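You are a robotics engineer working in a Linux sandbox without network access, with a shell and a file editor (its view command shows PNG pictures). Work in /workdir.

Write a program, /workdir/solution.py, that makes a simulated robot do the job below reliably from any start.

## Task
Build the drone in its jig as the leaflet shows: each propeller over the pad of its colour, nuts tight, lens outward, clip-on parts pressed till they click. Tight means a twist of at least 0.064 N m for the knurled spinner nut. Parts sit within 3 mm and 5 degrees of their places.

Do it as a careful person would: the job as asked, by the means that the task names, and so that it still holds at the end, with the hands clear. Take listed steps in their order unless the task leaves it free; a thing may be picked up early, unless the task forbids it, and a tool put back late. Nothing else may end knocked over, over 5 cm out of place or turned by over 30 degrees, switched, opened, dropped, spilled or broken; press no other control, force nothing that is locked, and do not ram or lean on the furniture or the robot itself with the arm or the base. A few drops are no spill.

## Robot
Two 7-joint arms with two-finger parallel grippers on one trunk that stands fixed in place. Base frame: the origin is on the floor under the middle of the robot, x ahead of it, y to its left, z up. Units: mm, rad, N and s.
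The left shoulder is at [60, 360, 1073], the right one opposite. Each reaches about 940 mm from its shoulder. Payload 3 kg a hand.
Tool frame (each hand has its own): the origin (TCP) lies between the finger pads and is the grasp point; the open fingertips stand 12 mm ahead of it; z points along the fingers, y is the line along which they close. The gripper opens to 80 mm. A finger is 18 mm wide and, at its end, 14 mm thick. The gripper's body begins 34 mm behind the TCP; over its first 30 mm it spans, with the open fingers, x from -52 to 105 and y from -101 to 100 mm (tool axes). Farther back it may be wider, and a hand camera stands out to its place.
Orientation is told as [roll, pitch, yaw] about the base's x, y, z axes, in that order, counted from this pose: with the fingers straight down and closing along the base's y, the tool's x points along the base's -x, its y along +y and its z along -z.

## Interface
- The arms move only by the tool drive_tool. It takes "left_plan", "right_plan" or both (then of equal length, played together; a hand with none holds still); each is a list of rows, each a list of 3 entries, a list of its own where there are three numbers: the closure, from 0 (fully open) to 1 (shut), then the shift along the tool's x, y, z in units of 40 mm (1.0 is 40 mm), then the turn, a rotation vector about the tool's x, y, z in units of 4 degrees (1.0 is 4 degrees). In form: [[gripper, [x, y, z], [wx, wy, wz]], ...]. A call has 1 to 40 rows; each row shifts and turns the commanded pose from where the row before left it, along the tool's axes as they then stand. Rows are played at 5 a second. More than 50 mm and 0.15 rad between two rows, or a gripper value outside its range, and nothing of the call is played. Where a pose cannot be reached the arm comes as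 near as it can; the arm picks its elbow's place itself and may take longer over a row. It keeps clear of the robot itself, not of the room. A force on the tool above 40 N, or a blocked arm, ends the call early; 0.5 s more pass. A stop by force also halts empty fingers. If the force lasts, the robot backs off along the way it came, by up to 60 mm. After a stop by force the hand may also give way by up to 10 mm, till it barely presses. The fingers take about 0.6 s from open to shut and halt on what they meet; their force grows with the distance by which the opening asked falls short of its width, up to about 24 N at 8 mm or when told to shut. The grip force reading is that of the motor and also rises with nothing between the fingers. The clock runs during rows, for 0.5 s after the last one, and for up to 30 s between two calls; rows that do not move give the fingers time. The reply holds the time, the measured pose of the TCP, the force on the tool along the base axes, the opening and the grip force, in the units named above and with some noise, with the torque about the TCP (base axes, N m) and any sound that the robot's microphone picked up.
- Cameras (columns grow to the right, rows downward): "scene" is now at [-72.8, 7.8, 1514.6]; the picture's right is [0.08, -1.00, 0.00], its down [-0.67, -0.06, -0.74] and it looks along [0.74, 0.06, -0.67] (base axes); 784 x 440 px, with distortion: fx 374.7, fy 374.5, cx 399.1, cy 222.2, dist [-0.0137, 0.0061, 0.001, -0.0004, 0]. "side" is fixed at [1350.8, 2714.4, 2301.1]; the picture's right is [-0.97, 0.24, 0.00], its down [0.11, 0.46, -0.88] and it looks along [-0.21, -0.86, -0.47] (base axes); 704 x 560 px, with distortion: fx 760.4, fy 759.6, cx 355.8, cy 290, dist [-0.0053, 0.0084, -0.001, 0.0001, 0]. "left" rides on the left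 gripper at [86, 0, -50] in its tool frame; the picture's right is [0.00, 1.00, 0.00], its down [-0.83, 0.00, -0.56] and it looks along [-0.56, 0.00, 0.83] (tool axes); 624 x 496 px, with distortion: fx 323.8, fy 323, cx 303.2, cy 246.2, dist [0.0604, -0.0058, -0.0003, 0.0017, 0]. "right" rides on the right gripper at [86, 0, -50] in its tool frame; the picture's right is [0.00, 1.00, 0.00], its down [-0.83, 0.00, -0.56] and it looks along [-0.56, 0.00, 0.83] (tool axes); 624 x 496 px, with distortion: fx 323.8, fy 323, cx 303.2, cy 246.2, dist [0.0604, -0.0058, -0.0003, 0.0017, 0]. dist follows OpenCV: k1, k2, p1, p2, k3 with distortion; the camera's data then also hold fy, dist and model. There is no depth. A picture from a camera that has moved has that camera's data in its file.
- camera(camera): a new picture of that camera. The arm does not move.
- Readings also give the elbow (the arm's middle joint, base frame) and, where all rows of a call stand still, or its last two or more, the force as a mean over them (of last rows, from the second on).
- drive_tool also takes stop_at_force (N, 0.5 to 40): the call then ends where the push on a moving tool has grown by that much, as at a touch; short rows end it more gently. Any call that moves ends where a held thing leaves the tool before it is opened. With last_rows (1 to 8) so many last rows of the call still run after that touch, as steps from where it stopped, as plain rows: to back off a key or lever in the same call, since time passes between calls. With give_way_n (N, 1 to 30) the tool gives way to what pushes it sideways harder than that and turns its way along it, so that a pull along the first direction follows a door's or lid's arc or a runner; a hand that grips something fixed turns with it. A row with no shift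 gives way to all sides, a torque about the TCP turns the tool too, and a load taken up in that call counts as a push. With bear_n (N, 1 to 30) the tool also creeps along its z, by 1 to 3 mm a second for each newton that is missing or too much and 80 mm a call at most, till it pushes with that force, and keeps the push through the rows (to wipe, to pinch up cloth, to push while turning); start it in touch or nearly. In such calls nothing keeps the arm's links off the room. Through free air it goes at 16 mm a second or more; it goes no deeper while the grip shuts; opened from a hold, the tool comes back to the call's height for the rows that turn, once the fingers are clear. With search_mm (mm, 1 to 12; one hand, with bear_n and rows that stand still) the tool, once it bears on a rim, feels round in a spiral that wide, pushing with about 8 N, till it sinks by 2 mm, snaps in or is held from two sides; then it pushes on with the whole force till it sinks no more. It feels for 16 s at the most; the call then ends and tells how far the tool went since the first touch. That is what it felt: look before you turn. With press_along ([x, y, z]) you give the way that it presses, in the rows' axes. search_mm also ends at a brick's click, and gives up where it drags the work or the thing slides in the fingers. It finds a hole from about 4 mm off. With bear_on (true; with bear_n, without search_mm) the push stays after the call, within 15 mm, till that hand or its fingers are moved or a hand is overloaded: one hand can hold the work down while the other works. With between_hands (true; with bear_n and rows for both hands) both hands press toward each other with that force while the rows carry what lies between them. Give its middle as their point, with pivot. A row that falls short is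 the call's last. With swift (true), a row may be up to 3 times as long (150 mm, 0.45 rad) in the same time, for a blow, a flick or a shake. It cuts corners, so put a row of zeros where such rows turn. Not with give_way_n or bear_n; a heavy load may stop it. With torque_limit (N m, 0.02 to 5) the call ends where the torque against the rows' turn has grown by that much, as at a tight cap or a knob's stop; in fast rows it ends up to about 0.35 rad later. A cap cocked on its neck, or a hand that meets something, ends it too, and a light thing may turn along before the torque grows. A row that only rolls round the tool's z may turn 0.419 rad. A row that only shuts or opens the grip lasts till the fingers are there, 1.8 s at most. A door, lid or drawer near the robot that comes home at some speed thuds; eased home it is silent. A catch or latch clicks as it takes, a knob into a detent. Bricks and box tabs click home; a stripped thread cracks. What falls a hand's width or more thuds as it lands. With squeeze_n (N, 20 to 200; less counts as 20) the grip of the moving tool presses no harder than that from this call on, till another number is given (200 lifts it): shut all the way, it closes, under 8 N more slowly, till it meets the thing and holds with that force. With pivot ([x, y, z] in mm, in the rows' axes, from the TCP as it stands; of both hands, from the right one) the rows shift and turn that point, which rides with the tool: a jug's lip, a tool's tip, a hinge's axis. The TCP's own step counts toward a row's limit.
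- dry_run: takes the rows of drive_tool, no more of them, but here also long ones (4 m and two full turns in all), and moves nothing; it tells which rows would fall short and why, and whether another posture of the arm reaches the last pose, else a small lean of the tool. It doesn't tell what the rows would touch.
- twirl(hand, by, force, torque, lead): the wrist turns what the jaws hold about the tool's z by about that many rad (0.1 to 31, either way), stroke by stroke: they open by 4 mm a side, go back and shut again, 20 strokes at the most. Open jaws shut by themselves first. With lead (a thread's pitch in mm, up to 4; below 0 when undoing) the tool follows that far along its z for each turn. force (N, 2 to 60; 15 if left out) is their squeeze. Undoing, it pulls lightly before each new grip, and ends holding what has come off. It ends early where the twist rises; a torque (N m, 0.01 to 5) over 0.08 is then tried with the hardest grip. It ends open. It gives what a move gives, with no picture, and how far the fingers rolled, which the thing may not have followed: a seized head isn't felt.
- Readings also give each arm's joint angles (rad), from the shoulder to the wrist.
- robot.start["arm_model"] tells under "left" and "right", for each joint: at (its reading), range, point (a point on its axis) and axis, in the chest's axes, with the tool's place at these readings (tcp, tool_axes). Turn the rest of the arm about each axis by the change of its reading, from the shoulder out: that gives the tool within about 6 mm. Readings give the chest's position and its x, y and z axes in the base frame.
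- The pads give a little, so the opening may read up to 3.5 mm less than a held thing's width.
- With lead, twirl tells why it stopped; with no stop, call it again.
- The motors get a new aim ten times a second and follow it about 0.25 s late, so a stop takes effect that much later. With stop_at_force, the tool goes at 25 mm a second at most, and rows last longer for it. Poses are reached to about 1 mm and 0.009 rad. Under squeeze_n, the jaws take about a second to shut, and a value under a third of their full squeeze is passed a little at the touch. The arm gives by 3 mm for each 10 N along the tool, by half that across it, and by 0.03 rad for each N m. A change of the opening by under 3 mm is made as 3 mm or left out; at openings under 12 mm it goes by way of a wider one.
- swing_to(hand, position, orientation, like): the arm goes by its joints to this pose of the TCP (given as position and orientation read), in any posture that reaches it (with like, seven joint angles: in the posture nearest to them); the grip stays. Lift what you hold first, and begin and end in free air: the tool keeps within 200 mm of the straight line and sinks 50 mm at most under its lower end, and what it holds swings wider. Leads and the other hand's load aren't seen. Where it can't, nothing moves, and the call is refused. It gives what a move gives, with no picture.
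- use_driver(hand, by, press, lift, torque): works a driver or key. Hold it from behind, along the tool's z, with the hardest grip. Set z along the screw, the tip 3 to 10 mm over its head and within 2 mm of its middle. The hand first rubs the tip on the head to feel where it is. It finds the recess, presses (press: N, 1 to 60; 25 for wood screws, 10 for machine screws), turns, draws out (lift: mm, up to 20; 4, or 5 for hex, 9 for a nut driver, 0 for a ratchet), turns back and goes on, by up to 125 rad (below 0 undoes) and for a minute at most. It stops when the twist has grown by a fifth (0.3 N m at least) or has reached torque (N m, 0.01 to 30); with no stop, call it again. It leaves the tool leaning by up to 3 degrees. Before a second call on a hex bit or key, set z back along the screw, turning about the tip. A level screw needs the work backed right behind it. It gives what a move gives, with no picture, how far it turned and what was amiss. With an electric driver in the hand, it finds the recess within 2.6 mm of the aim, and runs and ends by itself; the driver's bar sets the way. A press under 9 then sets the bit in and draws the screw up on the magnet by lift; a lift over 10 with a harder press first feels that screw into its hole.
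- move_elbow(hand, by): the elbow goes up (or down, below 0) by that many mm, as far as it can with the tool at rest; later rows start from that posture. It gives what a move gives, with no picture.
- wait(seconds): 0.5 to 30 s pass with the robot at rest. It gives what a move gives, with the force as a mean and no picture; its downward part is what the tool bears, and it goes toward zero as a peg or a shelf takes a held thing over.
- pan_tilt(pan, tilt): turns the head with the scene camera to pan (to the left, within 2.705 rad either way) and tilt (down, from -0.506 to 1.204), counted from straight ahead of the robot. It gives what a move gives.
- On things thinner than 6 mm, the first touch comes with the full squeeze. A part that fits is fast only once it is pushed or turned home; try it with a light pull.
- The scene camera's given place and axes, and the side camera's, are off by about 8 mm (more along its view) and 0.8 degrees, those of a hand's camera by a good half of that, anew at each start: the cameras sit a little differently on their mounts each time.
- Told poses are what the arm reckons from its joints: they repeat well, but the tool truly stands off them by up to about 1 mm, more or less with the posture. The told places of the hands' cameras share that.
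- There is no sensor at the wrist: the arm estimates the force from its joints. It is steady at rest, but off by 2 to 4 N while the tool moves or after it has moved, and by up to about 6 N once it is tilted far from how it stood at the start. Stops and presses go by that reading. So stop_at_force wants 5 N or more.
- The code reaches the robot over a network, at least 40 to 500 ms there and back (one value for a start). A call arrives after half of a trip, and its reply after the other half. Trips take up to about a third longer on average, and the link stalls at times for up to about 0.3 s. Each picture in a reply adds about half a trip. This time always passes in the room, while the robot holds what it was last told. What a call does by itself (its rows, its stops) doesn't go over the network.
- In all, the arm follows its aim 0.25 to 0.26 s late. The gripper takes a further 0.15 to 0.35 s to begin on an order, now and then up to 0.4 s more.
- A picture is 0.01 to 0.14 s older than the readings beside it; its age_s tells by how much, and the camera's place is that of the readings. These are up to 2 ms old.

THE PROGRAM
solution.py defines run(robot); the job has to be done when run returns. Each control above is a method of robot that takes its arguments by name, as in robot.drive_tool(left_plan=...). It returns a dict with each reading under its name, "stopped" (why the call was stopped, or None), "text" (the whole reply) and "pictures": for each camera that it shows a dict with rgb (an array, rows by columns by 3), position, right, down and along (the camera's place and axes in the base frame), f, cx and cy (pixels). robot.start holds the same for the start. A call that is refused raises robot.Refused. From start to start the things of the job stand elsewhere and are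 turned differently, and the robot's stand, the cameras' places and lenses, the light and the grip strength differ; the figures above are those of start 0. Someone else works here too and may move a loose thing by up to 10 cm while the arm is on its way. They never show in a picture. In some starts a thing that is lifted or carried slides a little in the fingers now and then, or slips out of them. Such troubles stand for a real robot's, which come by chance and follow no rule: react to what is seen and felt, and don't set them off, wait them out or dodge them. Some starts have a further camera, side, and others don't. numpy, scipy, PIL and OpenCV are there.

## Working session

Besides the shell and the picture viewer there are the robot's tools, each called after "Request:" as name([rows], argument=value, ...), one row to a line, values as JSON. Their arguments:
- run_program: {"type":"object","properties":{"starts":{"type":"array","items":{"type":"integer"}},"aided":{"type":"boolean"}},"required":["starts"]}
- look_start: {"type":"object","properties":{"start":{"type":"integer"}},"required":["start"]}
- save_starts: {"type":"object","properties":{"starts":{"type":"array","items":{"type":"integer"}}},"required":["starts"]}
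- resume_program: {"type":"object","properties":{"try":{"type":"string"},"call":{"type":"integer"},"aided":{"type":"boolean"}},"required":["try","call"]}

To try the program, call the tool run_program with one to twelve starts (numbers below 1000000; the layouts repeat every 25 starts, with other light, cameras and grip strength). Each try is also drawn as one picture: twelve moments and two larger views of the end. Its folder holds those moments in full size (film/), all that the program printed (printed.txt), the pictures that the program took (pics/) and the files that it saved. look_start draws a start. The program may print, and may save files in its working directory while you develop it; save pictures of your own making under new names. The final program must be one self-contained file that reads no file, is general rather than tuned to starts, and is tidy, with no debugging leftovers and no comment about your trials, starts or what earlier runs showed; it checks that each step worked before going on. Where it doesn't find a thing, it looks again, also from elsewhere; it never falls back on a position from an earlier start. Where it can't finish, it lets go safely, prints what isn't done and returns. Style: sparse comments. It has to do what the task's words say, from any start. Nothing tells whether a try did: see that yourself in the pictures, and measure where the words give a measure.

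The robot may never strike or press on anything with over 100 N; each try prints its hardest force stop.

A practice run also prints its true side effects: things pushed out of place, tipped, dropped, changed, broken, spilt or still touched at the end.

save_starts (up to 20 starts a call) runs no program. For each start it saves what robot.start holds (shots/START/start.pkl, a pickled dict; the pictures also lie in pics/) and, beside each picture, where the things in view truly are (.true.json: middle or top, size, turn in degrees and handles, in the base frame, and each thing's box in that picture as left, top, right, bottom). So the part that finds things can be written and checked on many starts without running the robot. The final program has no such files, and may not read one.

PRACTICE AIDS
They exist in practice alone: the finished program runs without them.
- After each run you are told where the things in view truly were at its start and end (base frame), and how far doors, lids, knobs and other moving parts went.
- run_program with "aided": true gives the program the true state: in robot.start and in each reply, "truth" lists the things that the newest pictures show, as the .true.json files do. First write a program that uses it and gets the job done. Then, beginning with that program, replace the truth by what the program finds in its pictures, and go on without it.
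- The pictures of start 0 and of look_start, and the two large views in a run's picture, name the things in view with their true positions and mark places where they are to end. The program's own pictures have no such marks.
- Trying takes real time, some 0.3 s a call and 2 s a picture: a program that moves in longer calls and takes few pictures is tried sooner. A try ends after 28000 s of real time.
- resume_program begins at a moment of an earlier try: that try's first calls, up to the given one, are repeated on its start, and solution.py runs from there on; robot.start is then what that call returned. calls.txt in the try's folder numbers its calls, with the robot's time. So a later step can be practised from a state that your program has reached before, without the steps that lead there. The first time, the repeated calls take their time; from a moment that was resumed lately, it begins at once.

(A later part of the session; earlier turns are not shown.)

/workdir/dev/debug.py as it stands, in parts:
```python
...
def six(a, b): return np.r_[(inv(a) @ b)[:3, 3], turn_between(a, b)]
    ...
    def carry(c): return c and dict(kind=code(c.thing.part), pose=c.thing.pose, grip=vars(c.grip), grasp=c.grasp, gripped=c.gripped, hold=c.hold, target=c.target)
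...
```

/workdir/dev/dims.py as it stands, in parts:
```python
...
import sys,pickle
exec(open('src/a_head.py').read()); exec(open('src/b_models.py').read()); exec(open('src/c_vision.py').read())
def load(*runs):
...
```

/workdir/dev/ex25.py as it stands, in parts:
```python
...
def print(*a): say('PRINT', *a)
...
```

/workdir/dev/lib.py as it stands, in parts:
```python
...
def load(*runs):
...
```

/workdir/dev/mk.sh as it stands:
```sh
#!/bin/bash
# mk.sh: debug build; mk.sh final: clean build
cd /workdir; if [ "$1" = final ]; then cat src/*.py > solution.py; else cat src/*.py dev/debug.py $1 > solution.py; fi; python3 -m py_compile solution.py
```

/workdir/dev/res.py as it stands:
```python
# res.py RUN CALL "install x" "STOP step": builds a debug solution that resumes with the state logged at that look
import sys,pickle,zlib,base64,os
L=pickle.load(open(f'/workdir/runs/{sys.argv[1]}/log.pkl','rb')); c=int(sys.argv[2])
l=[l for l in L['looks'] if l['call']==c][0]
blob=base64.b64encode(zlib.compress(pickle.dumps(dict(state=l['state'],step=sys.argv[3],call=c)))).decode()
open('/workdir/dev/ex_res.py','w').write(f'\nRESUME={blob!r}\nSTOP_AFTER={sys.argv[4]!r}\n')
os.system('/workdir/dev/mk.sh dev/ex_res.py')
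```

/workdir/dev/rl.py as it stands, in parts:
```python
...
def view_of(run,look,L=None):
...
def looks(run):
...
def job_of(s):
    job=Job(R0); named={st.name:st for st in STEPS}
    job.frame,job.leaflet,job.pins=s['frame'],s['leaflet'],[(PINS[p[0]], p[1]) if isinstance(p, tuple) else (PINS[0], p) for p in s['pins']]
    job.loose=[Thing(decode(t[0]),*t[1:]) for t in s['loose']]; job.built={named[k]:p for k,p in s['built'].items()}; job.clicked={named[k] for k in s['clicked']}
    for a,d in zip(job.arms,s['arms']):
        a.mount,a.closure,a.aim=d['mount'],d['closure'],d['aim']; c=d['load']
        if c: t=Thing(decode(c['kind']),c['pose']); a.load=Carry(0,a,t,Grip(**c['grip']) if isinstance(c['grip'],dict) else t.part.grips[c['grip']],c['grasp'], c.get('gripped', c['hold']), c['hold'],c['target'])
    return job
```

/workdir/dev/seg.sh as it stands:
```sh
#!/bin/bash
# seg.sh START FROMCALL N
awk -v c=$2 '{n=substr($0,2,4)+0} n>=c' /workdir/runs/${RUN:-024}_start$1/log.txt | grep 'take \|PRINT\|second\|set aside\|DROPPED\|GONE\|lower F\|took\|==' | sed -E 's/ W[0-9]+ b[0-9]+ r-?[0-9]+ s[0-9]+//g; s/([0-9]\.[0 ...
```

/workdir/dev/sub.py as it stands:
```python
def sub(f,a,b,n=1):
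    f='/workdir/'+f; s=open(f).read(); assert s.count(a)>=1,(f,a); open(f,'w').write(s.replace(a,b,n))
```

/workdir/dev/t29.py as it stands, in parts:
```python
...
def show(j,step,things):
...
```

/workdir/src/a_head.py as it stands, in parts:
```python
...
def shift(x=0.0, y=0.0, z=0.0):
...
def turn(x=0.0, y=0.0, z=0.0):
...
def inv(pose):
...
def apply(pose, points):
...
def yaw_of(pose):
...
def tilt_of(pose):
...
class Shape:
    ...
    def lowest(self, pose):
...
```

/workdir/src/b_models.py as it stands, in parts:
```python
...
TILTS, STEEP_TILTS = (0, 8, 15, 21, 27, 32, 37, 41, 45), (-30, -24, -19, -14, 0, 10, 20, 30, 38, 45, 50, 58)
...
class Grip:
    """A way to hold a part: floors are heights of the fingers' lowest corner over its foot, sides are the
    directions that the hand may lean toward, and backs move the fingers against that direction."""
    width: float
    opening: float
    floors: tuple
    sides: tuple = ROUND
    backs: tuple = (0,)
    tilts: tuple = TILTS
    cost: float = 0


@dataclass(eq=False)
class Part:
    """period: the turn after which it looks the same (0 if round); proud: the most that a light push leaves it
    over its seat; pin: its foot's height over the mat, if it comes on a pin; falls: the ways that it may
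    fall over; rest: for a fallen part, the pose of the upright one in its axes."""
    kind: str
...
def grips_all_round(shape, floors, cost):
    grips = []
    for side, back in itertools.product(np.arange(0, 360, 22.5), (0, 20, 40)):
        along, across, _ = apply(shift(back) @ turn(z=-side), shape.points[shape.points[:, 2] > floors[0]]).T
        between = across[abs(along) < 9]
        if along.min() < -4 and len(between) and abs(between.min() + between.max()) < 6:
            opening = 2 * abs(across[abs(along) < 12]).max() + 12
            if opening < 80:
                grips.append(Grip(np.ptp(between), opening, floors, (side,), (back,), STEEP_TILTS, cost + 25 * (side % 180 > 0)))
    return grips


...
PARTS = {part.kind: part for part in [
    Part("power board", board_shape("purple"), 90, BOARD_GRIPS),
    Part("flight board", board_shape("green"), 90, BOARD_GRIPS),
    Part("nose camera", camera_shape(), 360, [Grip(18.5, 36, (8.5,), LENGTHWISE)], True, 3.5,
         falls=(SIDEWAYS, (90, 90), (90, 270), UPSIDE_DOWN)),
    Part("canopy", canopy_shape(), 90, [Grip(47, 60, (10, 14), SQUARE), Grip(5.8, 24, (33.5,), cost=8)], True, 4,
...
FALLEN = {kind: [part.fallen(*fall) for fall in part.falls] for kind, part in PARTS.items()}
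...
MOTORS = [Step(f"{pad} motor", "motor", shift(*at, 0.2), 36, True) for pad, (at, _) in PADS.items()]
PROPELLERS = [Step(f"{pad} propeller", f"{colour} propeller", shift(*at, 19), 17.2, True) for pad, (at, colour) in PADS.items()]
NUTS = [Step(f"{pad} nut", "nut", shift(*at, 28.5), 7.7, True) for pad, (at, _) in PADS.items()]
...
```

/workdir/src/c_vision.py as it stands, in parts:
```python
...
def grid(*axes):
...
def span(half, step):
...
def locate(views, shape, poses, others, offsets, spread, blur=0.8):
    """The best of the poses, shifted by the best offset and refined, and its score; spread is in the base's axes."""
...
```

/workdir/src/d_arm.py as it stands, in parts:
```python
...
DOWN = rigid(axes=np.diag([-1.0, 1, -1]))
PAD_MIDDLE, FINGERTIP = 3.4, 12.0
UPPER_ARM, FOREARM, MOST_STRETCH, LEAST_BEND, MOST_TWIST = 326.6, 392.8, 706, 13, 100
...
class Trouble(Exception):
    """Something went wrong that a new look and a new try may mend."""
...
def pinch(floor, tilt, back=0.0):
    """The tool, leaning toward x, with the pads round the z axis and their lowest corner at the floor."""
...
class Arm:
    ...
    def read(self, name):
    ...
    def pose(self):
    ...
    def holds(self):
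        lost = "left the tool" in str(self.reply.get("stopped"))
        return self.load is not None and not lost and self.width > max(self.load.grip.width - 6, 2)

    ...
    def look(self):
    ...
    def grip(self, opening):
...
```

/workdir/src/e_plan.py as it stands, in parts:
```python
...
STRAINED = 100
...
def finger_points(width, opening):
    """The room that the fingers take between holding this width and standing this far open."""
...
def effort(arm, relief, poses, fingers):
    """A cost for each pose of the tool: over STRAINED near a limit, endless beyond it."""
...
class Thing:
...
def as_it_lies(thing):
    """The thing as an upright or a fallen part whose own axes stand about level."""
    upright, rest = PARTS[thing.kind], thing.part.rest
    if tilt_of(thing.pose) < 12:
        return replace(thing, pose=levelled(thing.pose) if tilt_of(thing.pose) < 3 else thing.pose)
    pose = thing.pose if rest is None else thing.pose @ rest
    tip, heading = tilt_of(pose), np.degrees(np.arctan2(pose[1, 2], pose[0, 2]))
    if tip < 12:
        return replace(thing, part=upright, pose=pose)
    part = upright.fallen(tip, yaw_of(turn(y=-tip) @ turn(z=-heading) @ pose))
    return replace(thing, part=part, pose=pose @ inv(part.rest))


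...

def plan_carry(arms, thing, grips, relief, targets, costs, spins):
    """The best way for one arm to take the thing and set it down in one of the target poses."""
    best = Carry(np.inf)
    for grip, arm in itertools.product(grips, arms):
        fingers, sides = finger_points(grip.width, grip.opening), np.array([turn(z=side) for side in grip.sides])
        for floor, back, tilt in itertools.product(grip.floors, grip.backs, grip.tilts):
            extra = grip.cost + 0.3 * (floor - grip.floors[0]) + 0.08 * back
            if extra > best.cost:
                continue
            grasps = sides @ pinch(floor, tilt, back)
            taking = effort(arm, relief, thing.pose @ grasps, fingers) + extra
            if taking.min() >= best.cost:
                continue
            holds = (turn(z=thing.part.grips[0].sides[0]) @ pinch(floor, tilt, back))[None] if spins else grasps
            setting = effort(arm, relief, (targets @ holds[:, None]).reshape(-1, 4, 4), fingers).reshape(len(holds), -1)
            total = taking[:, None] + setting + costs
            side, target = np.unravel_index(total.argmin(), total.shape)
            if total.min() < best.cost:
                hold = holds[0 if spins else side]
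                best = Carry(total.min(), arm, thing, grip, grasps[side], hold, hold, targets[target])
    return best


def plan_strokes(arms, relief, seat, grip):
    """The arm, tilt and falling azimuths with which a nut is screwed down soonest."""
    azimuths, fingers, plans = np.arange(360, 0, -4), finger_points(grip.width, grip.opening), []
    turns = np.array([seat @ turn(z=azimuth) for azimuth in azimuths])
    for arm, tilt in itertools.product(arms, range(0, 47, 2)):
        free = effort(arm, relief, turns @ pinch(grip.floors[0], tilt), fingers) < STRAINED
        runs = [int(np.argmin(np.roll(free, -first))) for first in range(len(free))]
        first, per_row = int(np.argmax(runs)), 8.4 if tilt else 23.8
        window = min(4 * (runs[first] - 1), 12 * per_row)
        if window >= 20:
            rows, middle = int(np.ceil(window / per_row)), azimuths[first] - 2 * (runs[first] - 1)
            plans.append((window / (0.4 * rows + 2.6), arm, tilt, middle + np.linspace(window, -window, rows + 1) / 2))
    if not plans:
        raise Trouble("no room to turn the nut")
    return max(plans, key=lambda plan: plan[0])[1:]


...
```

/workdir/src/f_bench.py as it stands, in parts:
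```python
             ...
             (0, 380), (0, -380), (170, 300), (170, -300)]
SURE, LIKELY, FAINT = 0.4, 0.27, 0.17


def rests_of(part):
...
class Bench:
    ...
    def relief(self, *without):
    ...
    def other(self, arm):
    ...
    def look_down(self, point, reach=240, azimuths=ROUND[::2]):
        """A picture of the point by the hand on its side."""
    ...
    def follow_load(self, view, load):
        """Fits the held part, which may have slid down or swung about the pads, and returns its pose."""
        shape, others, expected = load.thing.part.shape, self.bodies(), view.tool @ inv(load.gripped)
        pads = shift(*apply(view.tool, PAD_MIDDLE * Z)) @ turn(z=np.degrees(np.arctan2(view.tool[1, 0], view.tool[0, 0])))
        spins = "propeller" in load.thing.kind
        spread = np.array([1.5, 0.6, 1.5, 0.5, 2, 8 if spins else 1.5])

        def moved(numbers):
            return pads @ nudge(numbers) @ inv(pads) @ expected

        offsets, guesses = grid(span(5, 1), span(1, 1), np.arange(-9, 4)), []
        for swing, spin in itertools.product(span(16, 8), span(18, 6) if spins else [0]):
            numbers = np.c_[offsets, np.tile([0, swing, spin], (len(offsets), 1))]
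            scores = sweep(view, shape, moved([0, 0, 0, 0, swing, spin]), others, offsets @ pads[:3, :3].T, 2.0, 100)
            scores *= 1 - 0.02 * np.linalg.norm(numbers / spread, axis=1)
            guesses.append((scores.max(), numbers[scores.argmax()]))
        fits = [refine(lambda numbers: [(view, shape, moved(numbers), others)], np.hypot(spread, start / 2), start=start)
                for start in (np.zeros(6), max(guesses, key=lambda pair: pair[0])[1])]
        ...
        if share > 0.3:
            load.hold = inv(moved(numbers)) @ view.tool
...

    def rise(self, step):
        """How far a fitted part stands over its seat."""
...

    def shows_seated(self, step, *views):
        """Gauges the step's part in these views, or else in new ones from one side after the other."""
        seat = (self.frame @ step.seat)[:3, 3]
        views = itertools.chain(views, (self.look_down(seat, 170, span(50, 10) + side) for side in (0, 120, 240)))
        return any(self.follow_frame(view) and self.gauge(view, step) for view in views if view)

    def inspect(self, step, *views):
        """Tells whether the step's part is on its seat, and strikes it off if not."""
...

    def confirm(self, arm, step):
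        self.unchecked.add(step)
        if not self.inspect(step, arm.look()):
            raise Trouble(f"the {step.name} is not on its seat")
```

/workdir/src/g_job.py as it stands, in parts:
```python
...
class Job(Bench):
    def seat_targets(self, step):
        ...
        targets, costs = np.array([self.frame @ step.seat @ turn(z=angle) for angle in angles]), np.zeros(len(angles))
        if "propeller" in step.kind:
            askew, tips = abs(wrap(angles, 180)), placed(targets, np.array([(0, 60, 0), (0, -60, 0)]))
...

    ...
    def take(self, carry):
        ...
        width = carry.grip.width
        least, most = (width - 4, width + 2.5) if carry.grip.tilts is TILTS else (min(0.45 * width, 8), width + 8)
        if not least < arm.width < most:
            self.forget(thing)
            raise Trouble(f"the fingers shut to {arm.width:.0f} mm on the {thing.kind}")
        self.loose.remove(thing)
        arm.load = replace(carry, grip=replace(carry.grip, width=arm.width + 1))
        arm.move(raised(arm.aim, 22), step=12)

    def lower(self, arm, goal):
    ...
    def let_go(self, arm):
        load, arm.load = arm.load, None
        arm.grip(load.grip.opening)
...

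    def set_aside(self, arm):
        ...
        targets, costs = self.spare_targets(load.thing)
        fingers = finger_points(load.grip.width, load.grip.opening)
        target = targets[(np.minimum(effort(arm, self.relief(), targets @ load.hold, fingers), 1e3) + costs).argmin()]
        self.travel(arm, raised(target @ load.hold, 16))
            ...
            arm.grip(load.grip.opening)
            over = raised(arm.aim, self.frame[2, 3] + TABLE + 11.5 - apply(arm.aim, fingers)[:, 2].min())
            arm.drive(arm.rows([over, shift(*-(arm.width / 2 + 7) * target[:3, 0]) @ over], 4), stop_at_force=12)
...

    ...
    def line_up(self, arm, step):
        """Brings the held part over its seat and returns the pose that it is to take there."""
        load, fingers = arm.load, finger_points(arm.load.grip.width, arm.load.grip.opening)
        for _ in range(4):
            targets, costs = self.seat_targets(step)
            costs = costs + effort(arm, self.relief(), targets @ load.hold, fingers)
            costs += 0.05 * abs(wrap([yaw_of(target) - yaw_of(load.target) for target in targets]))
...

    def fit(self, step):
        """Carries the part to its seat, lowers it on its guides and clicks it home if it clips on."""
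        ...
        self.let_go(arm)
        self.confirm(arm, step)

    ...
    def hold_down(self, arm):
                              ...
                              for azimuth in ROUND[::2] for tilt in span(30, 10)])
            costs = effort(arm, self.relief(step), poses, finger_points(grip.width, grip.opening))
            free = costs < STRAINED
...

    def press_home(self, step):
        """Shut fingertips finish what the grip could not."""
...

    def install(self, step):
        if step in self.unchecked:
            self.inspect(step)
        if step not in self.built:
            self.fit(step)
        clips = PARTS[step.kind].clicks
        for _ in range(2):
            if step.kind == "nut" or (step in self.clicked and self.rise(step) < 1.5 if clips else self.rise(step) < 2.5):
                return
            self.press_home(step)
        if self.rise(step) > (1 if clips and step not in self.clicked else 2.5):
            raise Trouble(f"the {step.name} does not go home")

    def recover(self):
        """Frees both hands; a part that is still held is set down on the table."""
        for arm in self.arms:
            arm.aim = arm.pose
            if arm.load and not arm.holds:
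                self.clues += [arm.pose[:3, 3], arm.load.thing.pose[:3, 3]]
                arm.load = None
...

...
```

View /workdir/v/a.png

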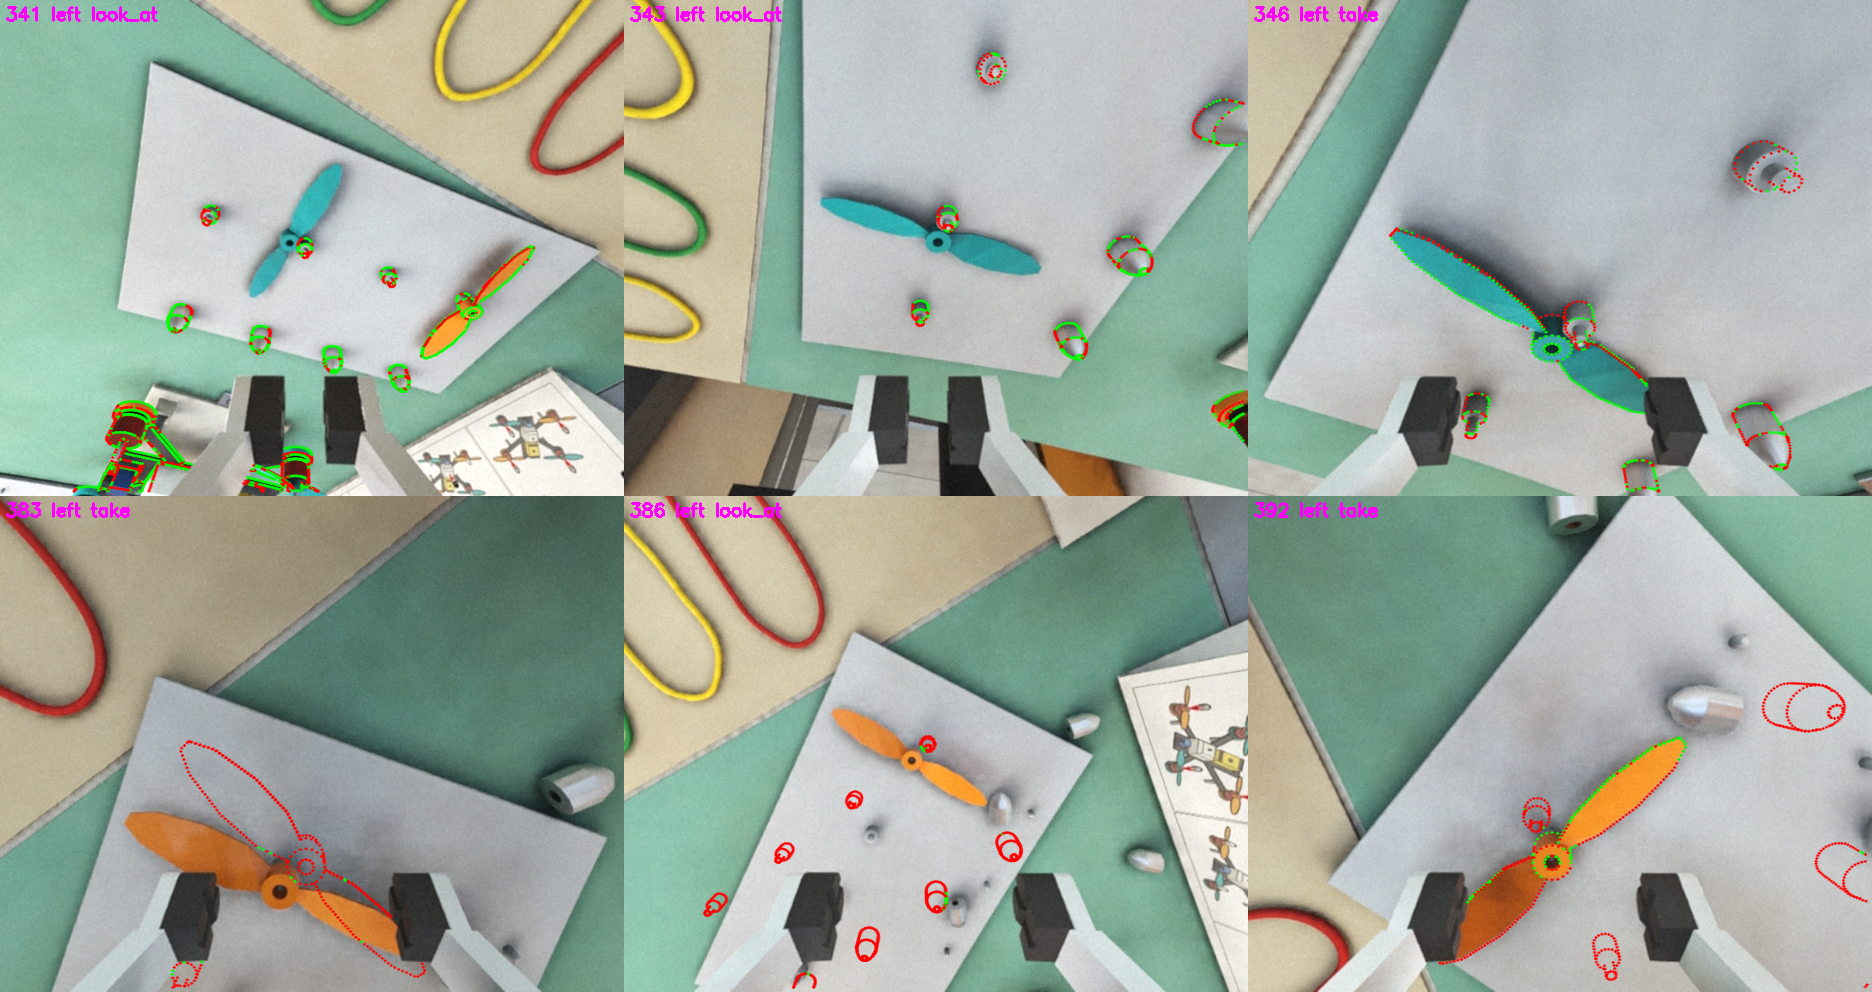

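```bash
cd /workdir && RUN=026 dev/seg.sh 81 71 6; python3 - <<'E'
exec(open('dev/sub.py').read())
B='src/b_models.py'; G='src/g_job.py'; F='src/f_bench.py'; P='src/e_plan.py'
sub(B,'''    tilts: tuple = TILTS
    cost: float = 0
''','''    cost: float = 0
    rough: bool = False

    @property
    def fingers(self):
        """In a rough grip the part may turn and let the fingers shut further."""
        return finger_points(0 if self.rough else self.width, self.opening)
''')
sub(B,"(side,), (back,), STEEP_TILTS, cost + 25 * (side % 180 > 0)))","(side,), (back,), cost + 25 * (side % 180 > 0), True))")
sub(P,'''        fingers, sides = finger_points(grip.width, grip.opening), np.array([turn(z=side) for side in grip.sides])
        for floor, back, tilt in itertools.product(grip.floors, grip.backs, grip.tilts):''','''        fingers, sides = grip.fingers, np.array([turn(z=side) for side in grip.sides])
        for floor, back, tilt in itertools.product(grip.floors, grip.backs, STEEP_TILTS if grip.rough else TILTS):''')
sub(P,"azimuths, fingers, plans = np.arange(360, 0, -4), finger_points(grip.width, grip.opening), []","azimuths, plans = np.arange(360, 0, -4), []")
sub(P,"turns @ pinch(grip.floors[0], tilt), fingers) < STRAINED","turns @ pinch(grip.floors[0], tilt), grip.fingers) < STRAINED")
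sub(G,"least, most = (width - 4, width + 2.5) if carry.grip.tilts is TILTS else (min(0.45 * width, 8), width + 8)","least, most = (min(0.45 * width, 8), width + 8) if carry.grip.rough else (width - 4, width + 2.5)")
sub(G,'''        fingers = finger_points(load.grip.width, load.grip.opening)
        target = targets[(np.minimum(effort(arm, self.relief(), targets @ load.hold, fingers), 1e3) + costs).argmin()]''','''        target = targets[(np.minimum(effort(arm, self.relief(), targets @ load.hold, load.grip.fingers), 1e3) + costs).argmin()]''')
sub(G,"apply(arm.aim, fingers)[:, 2].min()","apply(arm.aim, load.grip.fingers)[:, 2].min()")
sub(G,"load, fingers = arm.load, finger_points(arm.load.grip.width, arm.load.grip.opening)","load = arm.load")
sub(G,"costs = costs + effort(arm, self.relief(), targets @ load.hold, fingers)","costs = costs + effort(arm, self.relief(), targets @ load.hold, load.grip.fingers)")
sub(G,"poses, finger_points(grip.width, grip.opening))","poses, grip.fingers)")
s=open(G).read(); a=s.index("    def install(self, step):"); b=s.index("    def recover(self):")
s=s[:a]+'''    def install(self, step):
        if step in self.unchecked:
            self.inspect(step)
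        if step not in self.built:
            self.fit(step)
        part = PARTS[step.kind]
        for _ in range(2):
            if part.clicks and (step not in self.clicked or self.rise(step) > 1.8):
                self.press_home(step)
        most = 1 if part.clicks and step not in self.clicked else part.proud + 1.5 if step in NUTS else 2.5
        for side in (180, 120, 240):
            if self.rise(step) > most:
                self.confirm(step, self.look_at_seat(step, side))
        if self.rise(step) > most:
            if not part.clicks:
                self.loose.append(Thing(part, self.frame @ self.built.pop(step), SURE, True))
            raise Trouble(f"the {step.name} does not go home")

'''+s[b:]
s=s.replace("self.confirm(arm, step)","self.confirm(step, arm.look())")
open(G,'w').write(s)
sub(F,'''    def shows_seated(self, step, *views):
        """Gauges the step's part in these views, or else in new ones from one side after the other."""
        seat = (self.frame @ step.seat)[:3, 3]
        views = itertools.chain(views, (self.look_down(seat, 170, span(50, 10) + side) for side in (0, 120, 240)))
''','''    def look_at_seat(self, step, side):
        return self.look_down((self.frame @ step.seat)[:3, 3], 170, span(50, 10) + side)

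    def shows_seated(self, step, *views):
        """Gauges the step's part in these views, or else in new ones from one side after the other."""
        views = itertools.chain(views, (self.look_at_seat(step, side) for side in (0, 120, 240)))
''')
sub(F,'''    def confirm(self, arm, step):
        self.unchecked.add(step)
        if not self.inspect(step, arm.look()):''','''    def confirm(self, step, view):
        self.unchecked.add(step)
        if not self.inspect(step, view):''')
E
grep -n "finger_points\|\.tilts" src/*.py dev/debug.py dev/rl.py dev/mock.py | cut -c1-150; grep -h -A6 "PRESS_HOME" runs/023_start4[12]/log.txt runs/022_start3[67]/log.txt runs/026_start78/log.txt | grep "gauge\|press \|PRESS" | tr -s ' ' | cut -c1-150
```

```text
71 DROPPED nose camera spin row 9 of 15 [-104.24 -98.95 88.29]
71 PRINT practice drop.
114 PRINT no nose camera is to be seen.
157 PRINT no nose camera is to be seen.
201 PRINT no nose camera is to be seen.
245 PRINT no nose camera is to be seen.
src/b_models.py:121:        return finger_points(0 if self.rough else self.width, self.opening)
src/e_plan.py:21:def finger_points(width, opening):
src/e_plan.py:190:        plans.append((effort(arm, relief, np.array(poses[::2]), finger_points(0, 0)).max() + 0.1 * tilt, arm, poses))
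src/f_bench.py:39:        relief, points = self.relief(), finger_points(0, arm.width)
src/f_bench.py:63:        cost = effort(arm, self.relief(), poses, finger_points(0, arm.width + 20)) + 0.02 * rolling
src/g_job.py:254:        costs = np.array([effort(arm, self.relief(step), poses, finger_points(0, 0)) for arm in self.arms])
[ 668 1627] PRESS_HOME antenna
[ 696 1662] press True 827.7/4 862.8/3 862.7/5 862.7/8 862.7/10 862.7/13 862.6/15 862.6/18 862.5/20 862.5/22 862.4/25 862.3/27 862.3/30 862.2/32 862.1
[ 699 1664] gauge antenna [ 0.12 -0. -0.03 0. 0. -20.06] 0.42
[ 153 262] PRESS_HOME battery
[ 171 289] press True 824.1/2 824.0/4 823.9/7 823.9/10 823.9/13 823.9/15 823.9/18 823.9/21 823.9/24 823.9/26 823.9/28 823.9/32 823.9/34 824.1/-0
[ 174 292] gauge battery [-0.43 0.42 -0.41 0. 0. -0.23] 0.54
[ 647 1642] PRESS_HOME antenna
[ 675 1679] press True 826.7/6 862.8/-0 862.7/2 862.7/5 862.7/7 862.7/10 862.6/12 862.6/15 862.6/17 862.5/20 862.4/22 862.3/25 862.5/27 862.3/30 862.3
[ 678 1681] gauge antenna [ 0.2 -0.06 0.24 0. 0. -20.05] 0.47
[ 142 231] PRESS_HOME battery
[ 160 259] press True 824.8/4 824.8/6 824.7/9 824.3/11 824.3/13 824.3/16 824.3/19 824.3/22 824.3/24 824.3/26 824.3/29 824.3/32 824.3/34 824.4/3
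[ 163 261] gauge battery [-0. 0.07 0.32 0. 0. 0. ] 0.71
[ 145 223] PRESS_HOME battery
[ 163 249] press True 824.4/5 824.4/8 824.1/10 824.1/12 824.1/16 824.1/18 824.1/20 824.1/23 824.1/25 824.1/28 824.1/31 824.1/33 824.1/36 824.2/4
[ 166 251] gauge battery [-0.42 -0.14 -0.2 0. 0. 0.15] 0.61
[ 119 214] PRESS_HOME nose camera
[ 135 233] press True 816.1/5 816.1/6 816.1/9 816.1/12 816.0/15 816.0/18 816.0/21 816.0/24 816.0/27 816.0/30 816.0/33 815.9/36 816.1/1
[ 138 235] gauge nose camera [ 0.02 0.03 0.44 0. 0. -0.26] 0.42
```

```bash
cd /workdir && python3 - <<'E'
exec(open('dev/sub.py').read())
G='src/g_job.py'; F='src/f_bench.py'
s=open(G).read(); a=s.index("    def install(self, step):"); b=s.index("    def recover(self):")
s=s[:a]+'''    def install(self, step):
        if step in self.unchecked:
            self.inspect(step)
        if step not in self.built:
            self.fit(step)
        part = PARTS[step.kind]
        for _ in range(2):
            if part.clicks and (step not in self.clicked or self.rise(step) > FLUSH):
                self.press_home(step)
        if step not in NUTS and self.rise(step) > (1 if part.clicks and step not in self.clicked else 2.5):
            if not part.clicks:
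                self.loose.append(Thing(part, self.frame @ self.built.pop(step), SURE, True))
            raise Trouble(f"the {step.name} does not go home")

'''+s[b:]
s=s.replace("self.confirm(step, arm.look())","self.confirm(arm, step)")
open(G,'w').write(s)
sub(F,'''    def confirm(self, step, view):
        self.unchecked.add(step)
        if not self.inspect(step, view):
            raise Trouble(f"the {step.name} is not on its seat")
''','''    def confirm(self, arm, step):
        """Heights are hard to tell from straight above, so a part that seems high is also seen from aslant."""
        self.unchecked.add(step)
        if not self.inspect(step, arm.look()):
            raise Trouble(f"the {step.name} is not on its seat")
        for side in (180, 120):
            if step not in NUTS and self.rise(step) > FLUSH:
                self.shows_seated(step, self.look_at_seat(step, side))
''')
sub(F,"SURE, LIKELY, FAINT = 0.4, 0.27, 0.17\n","SURE, LIKELY, FAINT = 0.4, 0.27, 0.17\nFLUSH = 1.7\n")
sub('dev/rl.py',"Grip(**c['grip'])","Grip(**{k:v for k,v in c['grip'].items() if k!='tilts'})")
E
cat > dev/t31.py <<'E'
exec(open('/workdir/dev/t29.py').read().split("if __name__")[0])
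L=looks('026_start65'); l=[l for l in L if l['call']==346][0]; j=job_of(l['state']); th=[t for t in j.loose if t.stray][0]
c=show(j,PROPELLERS[2],[th]); print(c.grip)
# a prop, motor, nut lying against its own pin, in all directions
l=[l for l in L if l['call']==36 or l['why']=='take'][0]
for kind,step,r in (('teal propeller',PROPELLERS[2],12.3),('motor',MOTORS[2],15.8),('nut',NUTS[2],10.2)):
    for az,yaw in ((0,0),(180,20),(90,60),(45,0),(250,-30)):
        j=job_of(l['state']); th=[t for t in j.loose if t.kind==kind][0]
        th.pose=th.pose@turn(z=yaw)@turn(z=az)@shift(r,0,-th.part.pin)@turn(z=-az); th.stray=True
        if 'prop' in kind and az in (90,250): continue
        print(az,yaw,end=''); show(j,step,[th])
E
OMP_NUM_THREADS=1 python3 dev/t31.py
```

```text
   teal propeller left cost 58 w16 back (20,) az90 t0- -> az70 t0- ends tip 0 yaw -20 [-200.   -0.] False 3s
Grip(width=np.float64(16.28333333333333), opening=np.float64(28.616666666666674), floors=array([2.  , 3.78, 5.55]), sides=(np.float64(90.0),), backs=(20,), cost=np.int64(45), rough=True)
0 0   teal propeller left cost 57 w17 back (40,) az98 t10+ -> az30 t10+ ends tip 0 yaw -60 [-160.    0.] False 5s
180 20   teal propeller left cost 58 w17 back (40,) az118 t10+ -> az30 t10+ ends tip 0 yaw -60 [-160.    0.] False 6s
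45 0   teal propeller left cost 14 w14 back (0,) az53 t0+ -> az-10 t0- ends tip 0 yaw -100 [-85. -95.] True 0s
0 0   motor right cost 7 w27 back (0,) az10 t0+ -> az20 t0- ends tip 0 yaw 20 [-85. -95.] True 0s
180 20   motor left cost 8 w27 back (0,) az0 t0+ -> az-20 t0- ends tip 0 yaw -20 [-85. -95.] True 0s
90 60   motor left cost 7 w27 back (0,) az-50 t0+ -> az-20 t0- ends tip 0 yaw -20 [-85. -95.] True 0s
45 0   motor right cost 9 w27 back (0,) az-20 t0+ -> az20 t0- ends tip 0 yaw 20 [-85. -95.] True 0s
250 -30   motor right cost 8 w27 back (0,) az30 t0+ -> az20 t0- ends tip 0 yaw 20 [-85. -95.] True 0s
0 0   nut left cost 10 w16 back (0,) az20 t0+ -> az-20 t0- ends tip 0 yaw -20 [-85. -95.] True 0s
180 20   nut left cost 11 w16 back (0,) az30 t0+ -> az-20 t0- ends tip 0 yaw -20 [-85. -95.] True 0s
90 60   nut left cost 10 w16 back (0,) az130 t0- -> az-20 t0- ends tip 0 yaw -20 [-85. -95.] True 0s
45 0   nut left cost 10 w16 back (0,) az60 t0+ -> az-20 t0- ends tip 0 yaw -20 [-85. -95.] True 0s
250 -30   nut left cost 10 w16 back (0,) az40 t0+ -> az-20 t0- ends tip 0 yaw -20 [-85. -95.] True 0s
```

```bash
cd /workdir && python3 dev/res.py 026_start65 341 "install near right propeller" "install far right nut" && echo built
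```

```text
built
```

Request:
resume_program(try="026_start65", call=341)

```text
start 65: the program ran to its end; ended at 808 s after 138 calls; force stops 0; side effects: none; picture: runs/027_start65/film.png
truly, at the start (base frame, mm): motor middle [588.0, -148.0, 757.0], turned -89.0 degrees; propeller middle [667.0, 371.0, 760.0], turned -82.0 degrees; motor middle [589.0, -213.0, 757.0], turned -89.0 degrees; propeller middle [736.0, 380.0, 760.0], turned -82.0 degrees; motor middle [653.0, -147.0, 757.0], turned -89.0 degrees; propeller middle [806.0, 389.0, 760.0], turned -82.0 degrees; motor middle [654.0, -212.0, 757.0], turned -89.0 degrees; propeller middle [875.0, 399.0, 760.0], turned -82.0 degrees; power board middle [728.0, -146.0, 752.0], turned -89.0 degrees; flight board middle [729.0, -221.0, 752.0], turned -89.0 degrees; knurled spinner nut middle [681.0, 269.0, 758.0], turned -82.0 degrees; knurled spinner nut middle [750.0, 279.0, 758.0], turned -82.0 degrees; knurled spinner nut middle [819.0, 288.0, 758.0], turned -82.0 degrees; knurled spinner nut middle [889.0, 298.0, 758.0], turned -82.0 degrees; nose camera middle [590.0, -283.0, 758.0], turned -89.0 degrees; canopy middle [813.0, -148.0, 767.0], turned -89.0 degrees
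truly, at the end (base frame, mm): motor middle [685.0, -33.0, 791.0], turned -79.0 degrees; propeller middle [855.0, -34.0, 805.0], turned 150.0 degrees; motor middle [855.0, 157.0, 791.0], turned -60.0 degrees; propeller middle [685.0, -34.0, 805.0], turned -90.0 degrees; motor middle [855.0, -33.0, 791.0], turned -1.0 degrees; propeller middle [855.0, 157.0, 805.0], turned 160.0 degrees; motor middle [685.0, 157.0, 791.0], turned -39.0 degrees; propeller middle [685.0, 157.0, 805.0], turned -26.0 degrees; knurled spinner nut middle [855.0, 157.0, 826.0], turned -153.0 degrees; knurled spinner nut middle [752.0, 279.0, 758.0], turned -82.0 degrees; knurled spinner nut middle [822.0, 288.0, 758.0], turned -82.0 degrees; knurled spinner nut middle [891.0, 297.0, 758.0], turned -82.0 degrees; nose camera middle [699.0, 62.0, 793.0], turned -90.0 degrees; canopy middle [754.0, 62.0, 802.0], turned -90.0 degrees; flight battery middle [820.0, 62.0, 796.0], turned -90.0 degrees; position puck middle [670.0, -284.0, 754.0], turned -89.0 degrees
[351] the fingers shut to 1 mm on the teal propeller.
[364] the fingers shut to 1 mm on the teal propeller.
[376] the fingers shut to 2 mm on the teal propeller.
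[388] the fingers shut to 1 mm on the teal propeller.
[400] the fingers shut to 1 mm on the teal propeller.
```

```bash
cd /workdir && RUN=027 dev/seg.sh 65 341 40 | head -30; python3 dev/show.py 027_start65 347 355 392 410 -m
```

```text
341 == install near right propeller real 0 cpu 1
345 second teal propeller 0.6 [-47.51 318.52 -33.98] yaw 0 tilt 0.0
345 take teal propeller left cost 58.2 w16.2 [722.94 379.76 747.14] az90 t0 -> az70 t0
351 PRINT the fingers shut to 1 mm on the teal propeller.
358 second ('teal propeller', 107, 2) 0.3 [-47.28 319.04 -35.03] yaw -178 tilt 0.0
358 take ('teal propeller', 107, 2) left cost 101.1 w11.7 [723.17 380.28 746.08] az-88 t0 -> az90 t0
364 PRINT the fingers shut to 1 mm on the teal propeller.
370 second ('teal propeller', 113, 1) 0.3 [-46.57 317.38 -33.32] yaw 3 tilt 0.0
370 take ('teal propeller', 113, 1) left cost 99.8 w13.0 [723.88 378.61 747.79] az93 t0 -> az90 t0
376 PRINT the fingers shut to 2 mm on the teal propeller.
382 second ('teal propeller', 107, 1) 0.3 [-47.9 317.73 -34.06] yaw -177 tilt 0.0
382 take ('teal propeller', 107, 1) left cost 100.9 w11.5 [722.56 378.97 747.05] az-87 t0 -> az90 t0
388 PRINT the fingers shut to 1 mm on the teal propeller.
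394 second ('teal propeller', 113, 2) 0.3 [-47.08 316.52 -33.6 ] yaw 4 tilt 0.0
394 take ('teal propeller', 113, 2) left cost 99.9 w12.9 [723.37 377.75 747.52] az94 t0 -> az90 t0
400 PRINT the fingers shut to 1 mm on the teal propeller.
406 second ('teal propeller', 60, -1) 0.3 [-46.56 315.86 -34.56] yaw 5 tilt 0.0
406 take ('teal propeller', 60, -1) left cost 99.8 w2.5 [723.89 377.09 746.55] az95 t0 -> az90 t0
413 took w 1.4 grip 35.8
422 set aside az90 t1
428 second teal propeller 0.7 [-215.24 0.23 -39.3 ] yaw -2 tilt 0.0
428 take teal propeller left cost 9.9 w14 [555.26 61.43 741.81] az88 t0 -> az90 t0
435 took w 13.0 grip 35.7
444 == install near left propeller real 180 cpu 38
444 take orange propeller left cost 17.7 w14 [874.43 398.78 755.39] az53 t27 -> az160 t27
453 took w 12.8 grip 35.9
464 == install far left nut real 210 cpu 40
464 take nut left cost 10.8 w15.7 [680.83 269.03 747.86] az60 t15 -> az-10 t15
471 took w 14.9 grip 36.5
```

View /workdir/v/a.png

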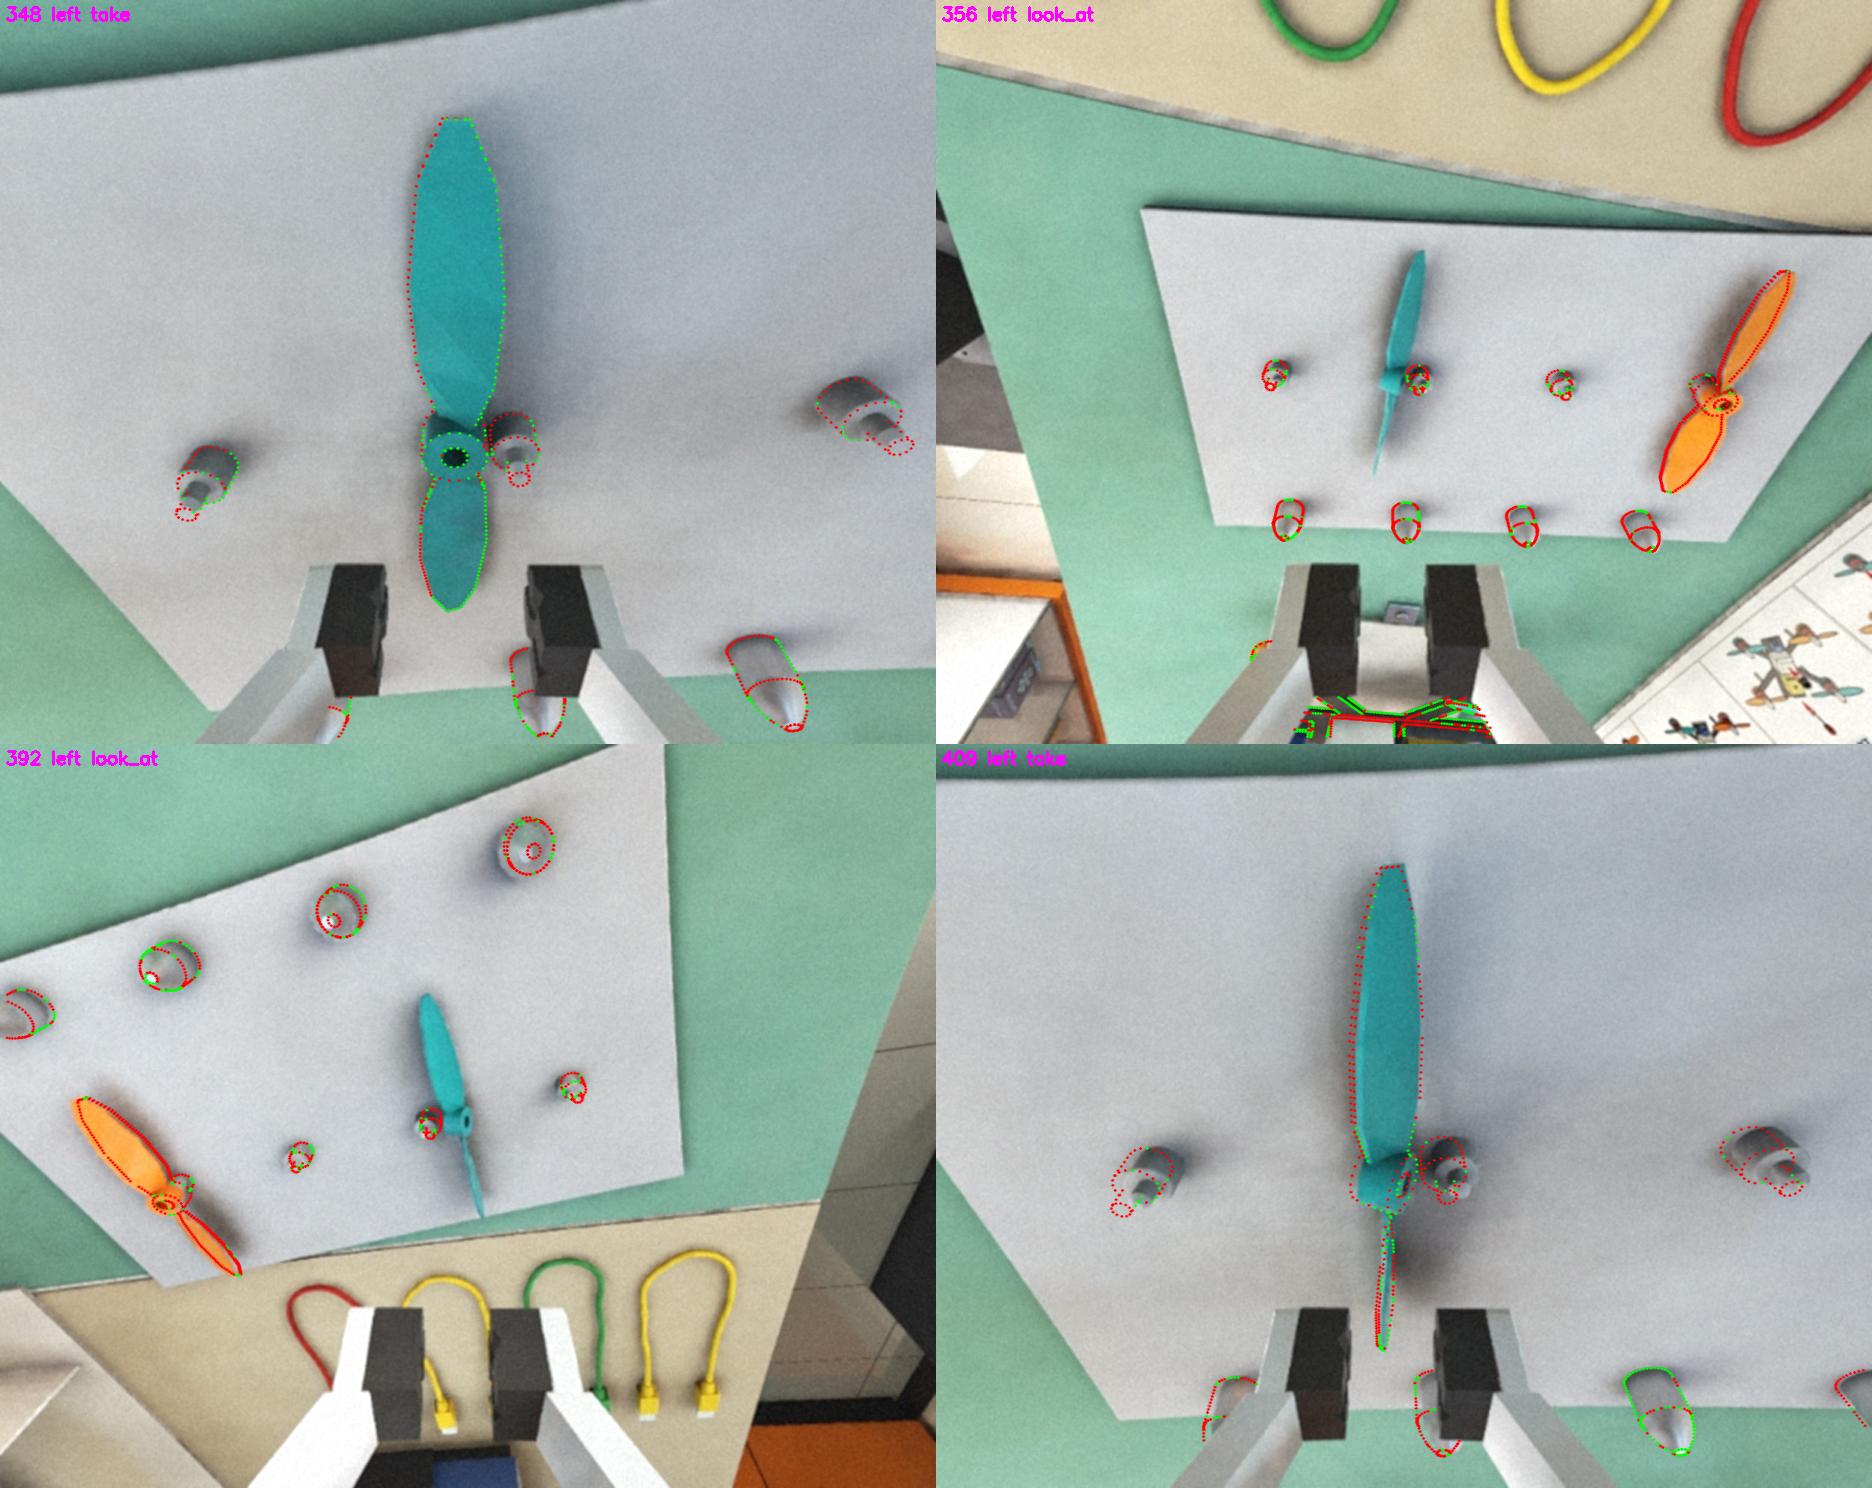

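```bash
cd /workdir && python3 - <<'E'
exec(open('dev/sub.py').read())
B='src/b_models.py'; G='src/g_job.py'; F='src/f_bench.py'; P='src/e_plan.py'; D='src/d_arm.py'
sub(B,'''    @property
    def on_edge(self):
        return "propeller" in self.kind and self.rest''','''    @property
    def bladed(self):
        return "propeller" in self.kind

    @property
    def on_edge(self):
        return self.bladed and self.rest''')
sub(F,'''spins = "propeller" in load.thing.kind''','''spins = load.thing.part.bladed''')
sub(G,'''if "propeller" in step.kind:''','''if step in PROPELLERS:''')
sub(P,'''    pose = thing.pose if rest is None else thing.pose @ rest
''','''    pose = thing.pose if rest is None else thing.pose @ rest
    if upright.bladed and pose[2, 2] < 0:
        pose = pose @ shift(z=10) @ turn(y=180)
''')
sub(P,'''    if tilt_of(thing.pose) < 12:
        return replace''','''    if tilt_of(thing.pose) < 12 and not thing.part.on_edge:
        return replace''')
sub(P,'''def plan_carry(arms''','''def with_blade_pinched(carry):
    """The carry after the blade between the pads has turned flat against them, and its propeller with it."""
    thing, points = carry.thing, carry.thing.part.shape.points
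    x, _, z = points[abs(points[:, 1] - carry.grasp[1, 3]) < 6].T
    pitch = -np.degrees(np.arctan(np.polyfit(x, z, 1)[0]))
    tipped = as_it_lies(replace(thing, pose=thing.pose @ shift(z=5) @ turn(y=90 * np.sign(pitch) - pitch) @ shift(z=-5)))
    hold = inv(tipped.pose) @ thing.pose @ carry.grasp
    return replace(carry, thing=tipped, gripped=hold, hold=hold)


def plan_carry(arms''')
sub(G,'''        if not least < arm.width < most:''','''        pinched = carry.grip.rough and thing.part.bladed and SHUT < arm.width < 5
        if not (pinched or least < arm.width < most):''')
sub(G,'''        self.loose.remove(thing)
        arm.load = replace''','''        self.loose.remove(thing)
        if pinched and thing.part.rest is None:
            carry = with_blade_pinched(carry)
        arm.load = replace''')
sub(D,"max(self.load.grip.width - 6, 2)","max(self.load.grip.width - 6, SHUT)")
sub(D,"PAD_MIDDLE, FINGERTIP = 3.4, 12.0","PAD_MIDDLE, FINGERTIP, SHUT = 3.4, 12.0, 0.7")
E
grep -h "RECOVER" runs/02[2-6]*/log.txt | grep -o "\]), [0-9.-]*," | tr -d '](), ' | sort -n | uniq -c | head -8
cat > dev/t32.py <<'E'
exec(open('/workdir/dev/t29.py').read().split("if __name__")[0])
L=looks('027_start65'); l=[l for l in L if l['call']==348][0]; j=job_of(l['state']); th=[t for t in j.loose if t.stray][0]
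c=show(j,PROPELLERS[2],[th]); c2=with_blade_pinched(c); t2=c2.thing
print(tilt_of(t2.part.rest),yaw_of(t2.pose),t2.pose[:3,3],t2.part.shape.lowest(t2.pose),t2.part.on_edge)
l=[l for l in L if l['call']==356][0]; v=view_of('027_start65',l)
p,s=locate([v],t2.part.shape,[t2.pose],[],grid(span(5,1),span(5,1),span(4,1)),[2,2,2,1,1,3]); print(s,six(t2.pose,p))
t3=as_it_lies(replace(t2,pose=t2.pose@shift(z=8)@turn(y=46)@shift(z=-8))); print(tilt_of(t3.part.rest),yaw_of(t3.pose))
t3=as_it_lies(Thing(FALLEN['teal propeller'][1],t2.pose)); print(tilt_of(t3.part.rest),yaw_of(t3.pose),t3.part.shape.lowest(t3.pose),t3.part.on_edge)
E
OMP_NUM_THREADS=1 python3 dev/t32.py
```

```text
    126 0.0
      8 11.9
     35 12.0
      3 12.1
      4 12.2
      1 14.6
      1 24.2
      1 24.4
   teal propeller left cost 58 w16 back (20,) az90 t0- -> az70 t0- ends tip 0 yaw -20 [-200.   -0.] False 4s
66.50097822545672 -0.033818571431503144 [723.85 379.76 743.13] 743.1336413067494 True
0.3077283078141081 [ 0.43  1.33  4.16 -0.06 -0.1   0.09]
67.49902177454328 179.96618142856852
89.99999999999999 -0.033818571431503144 743.1336413067494 True
```

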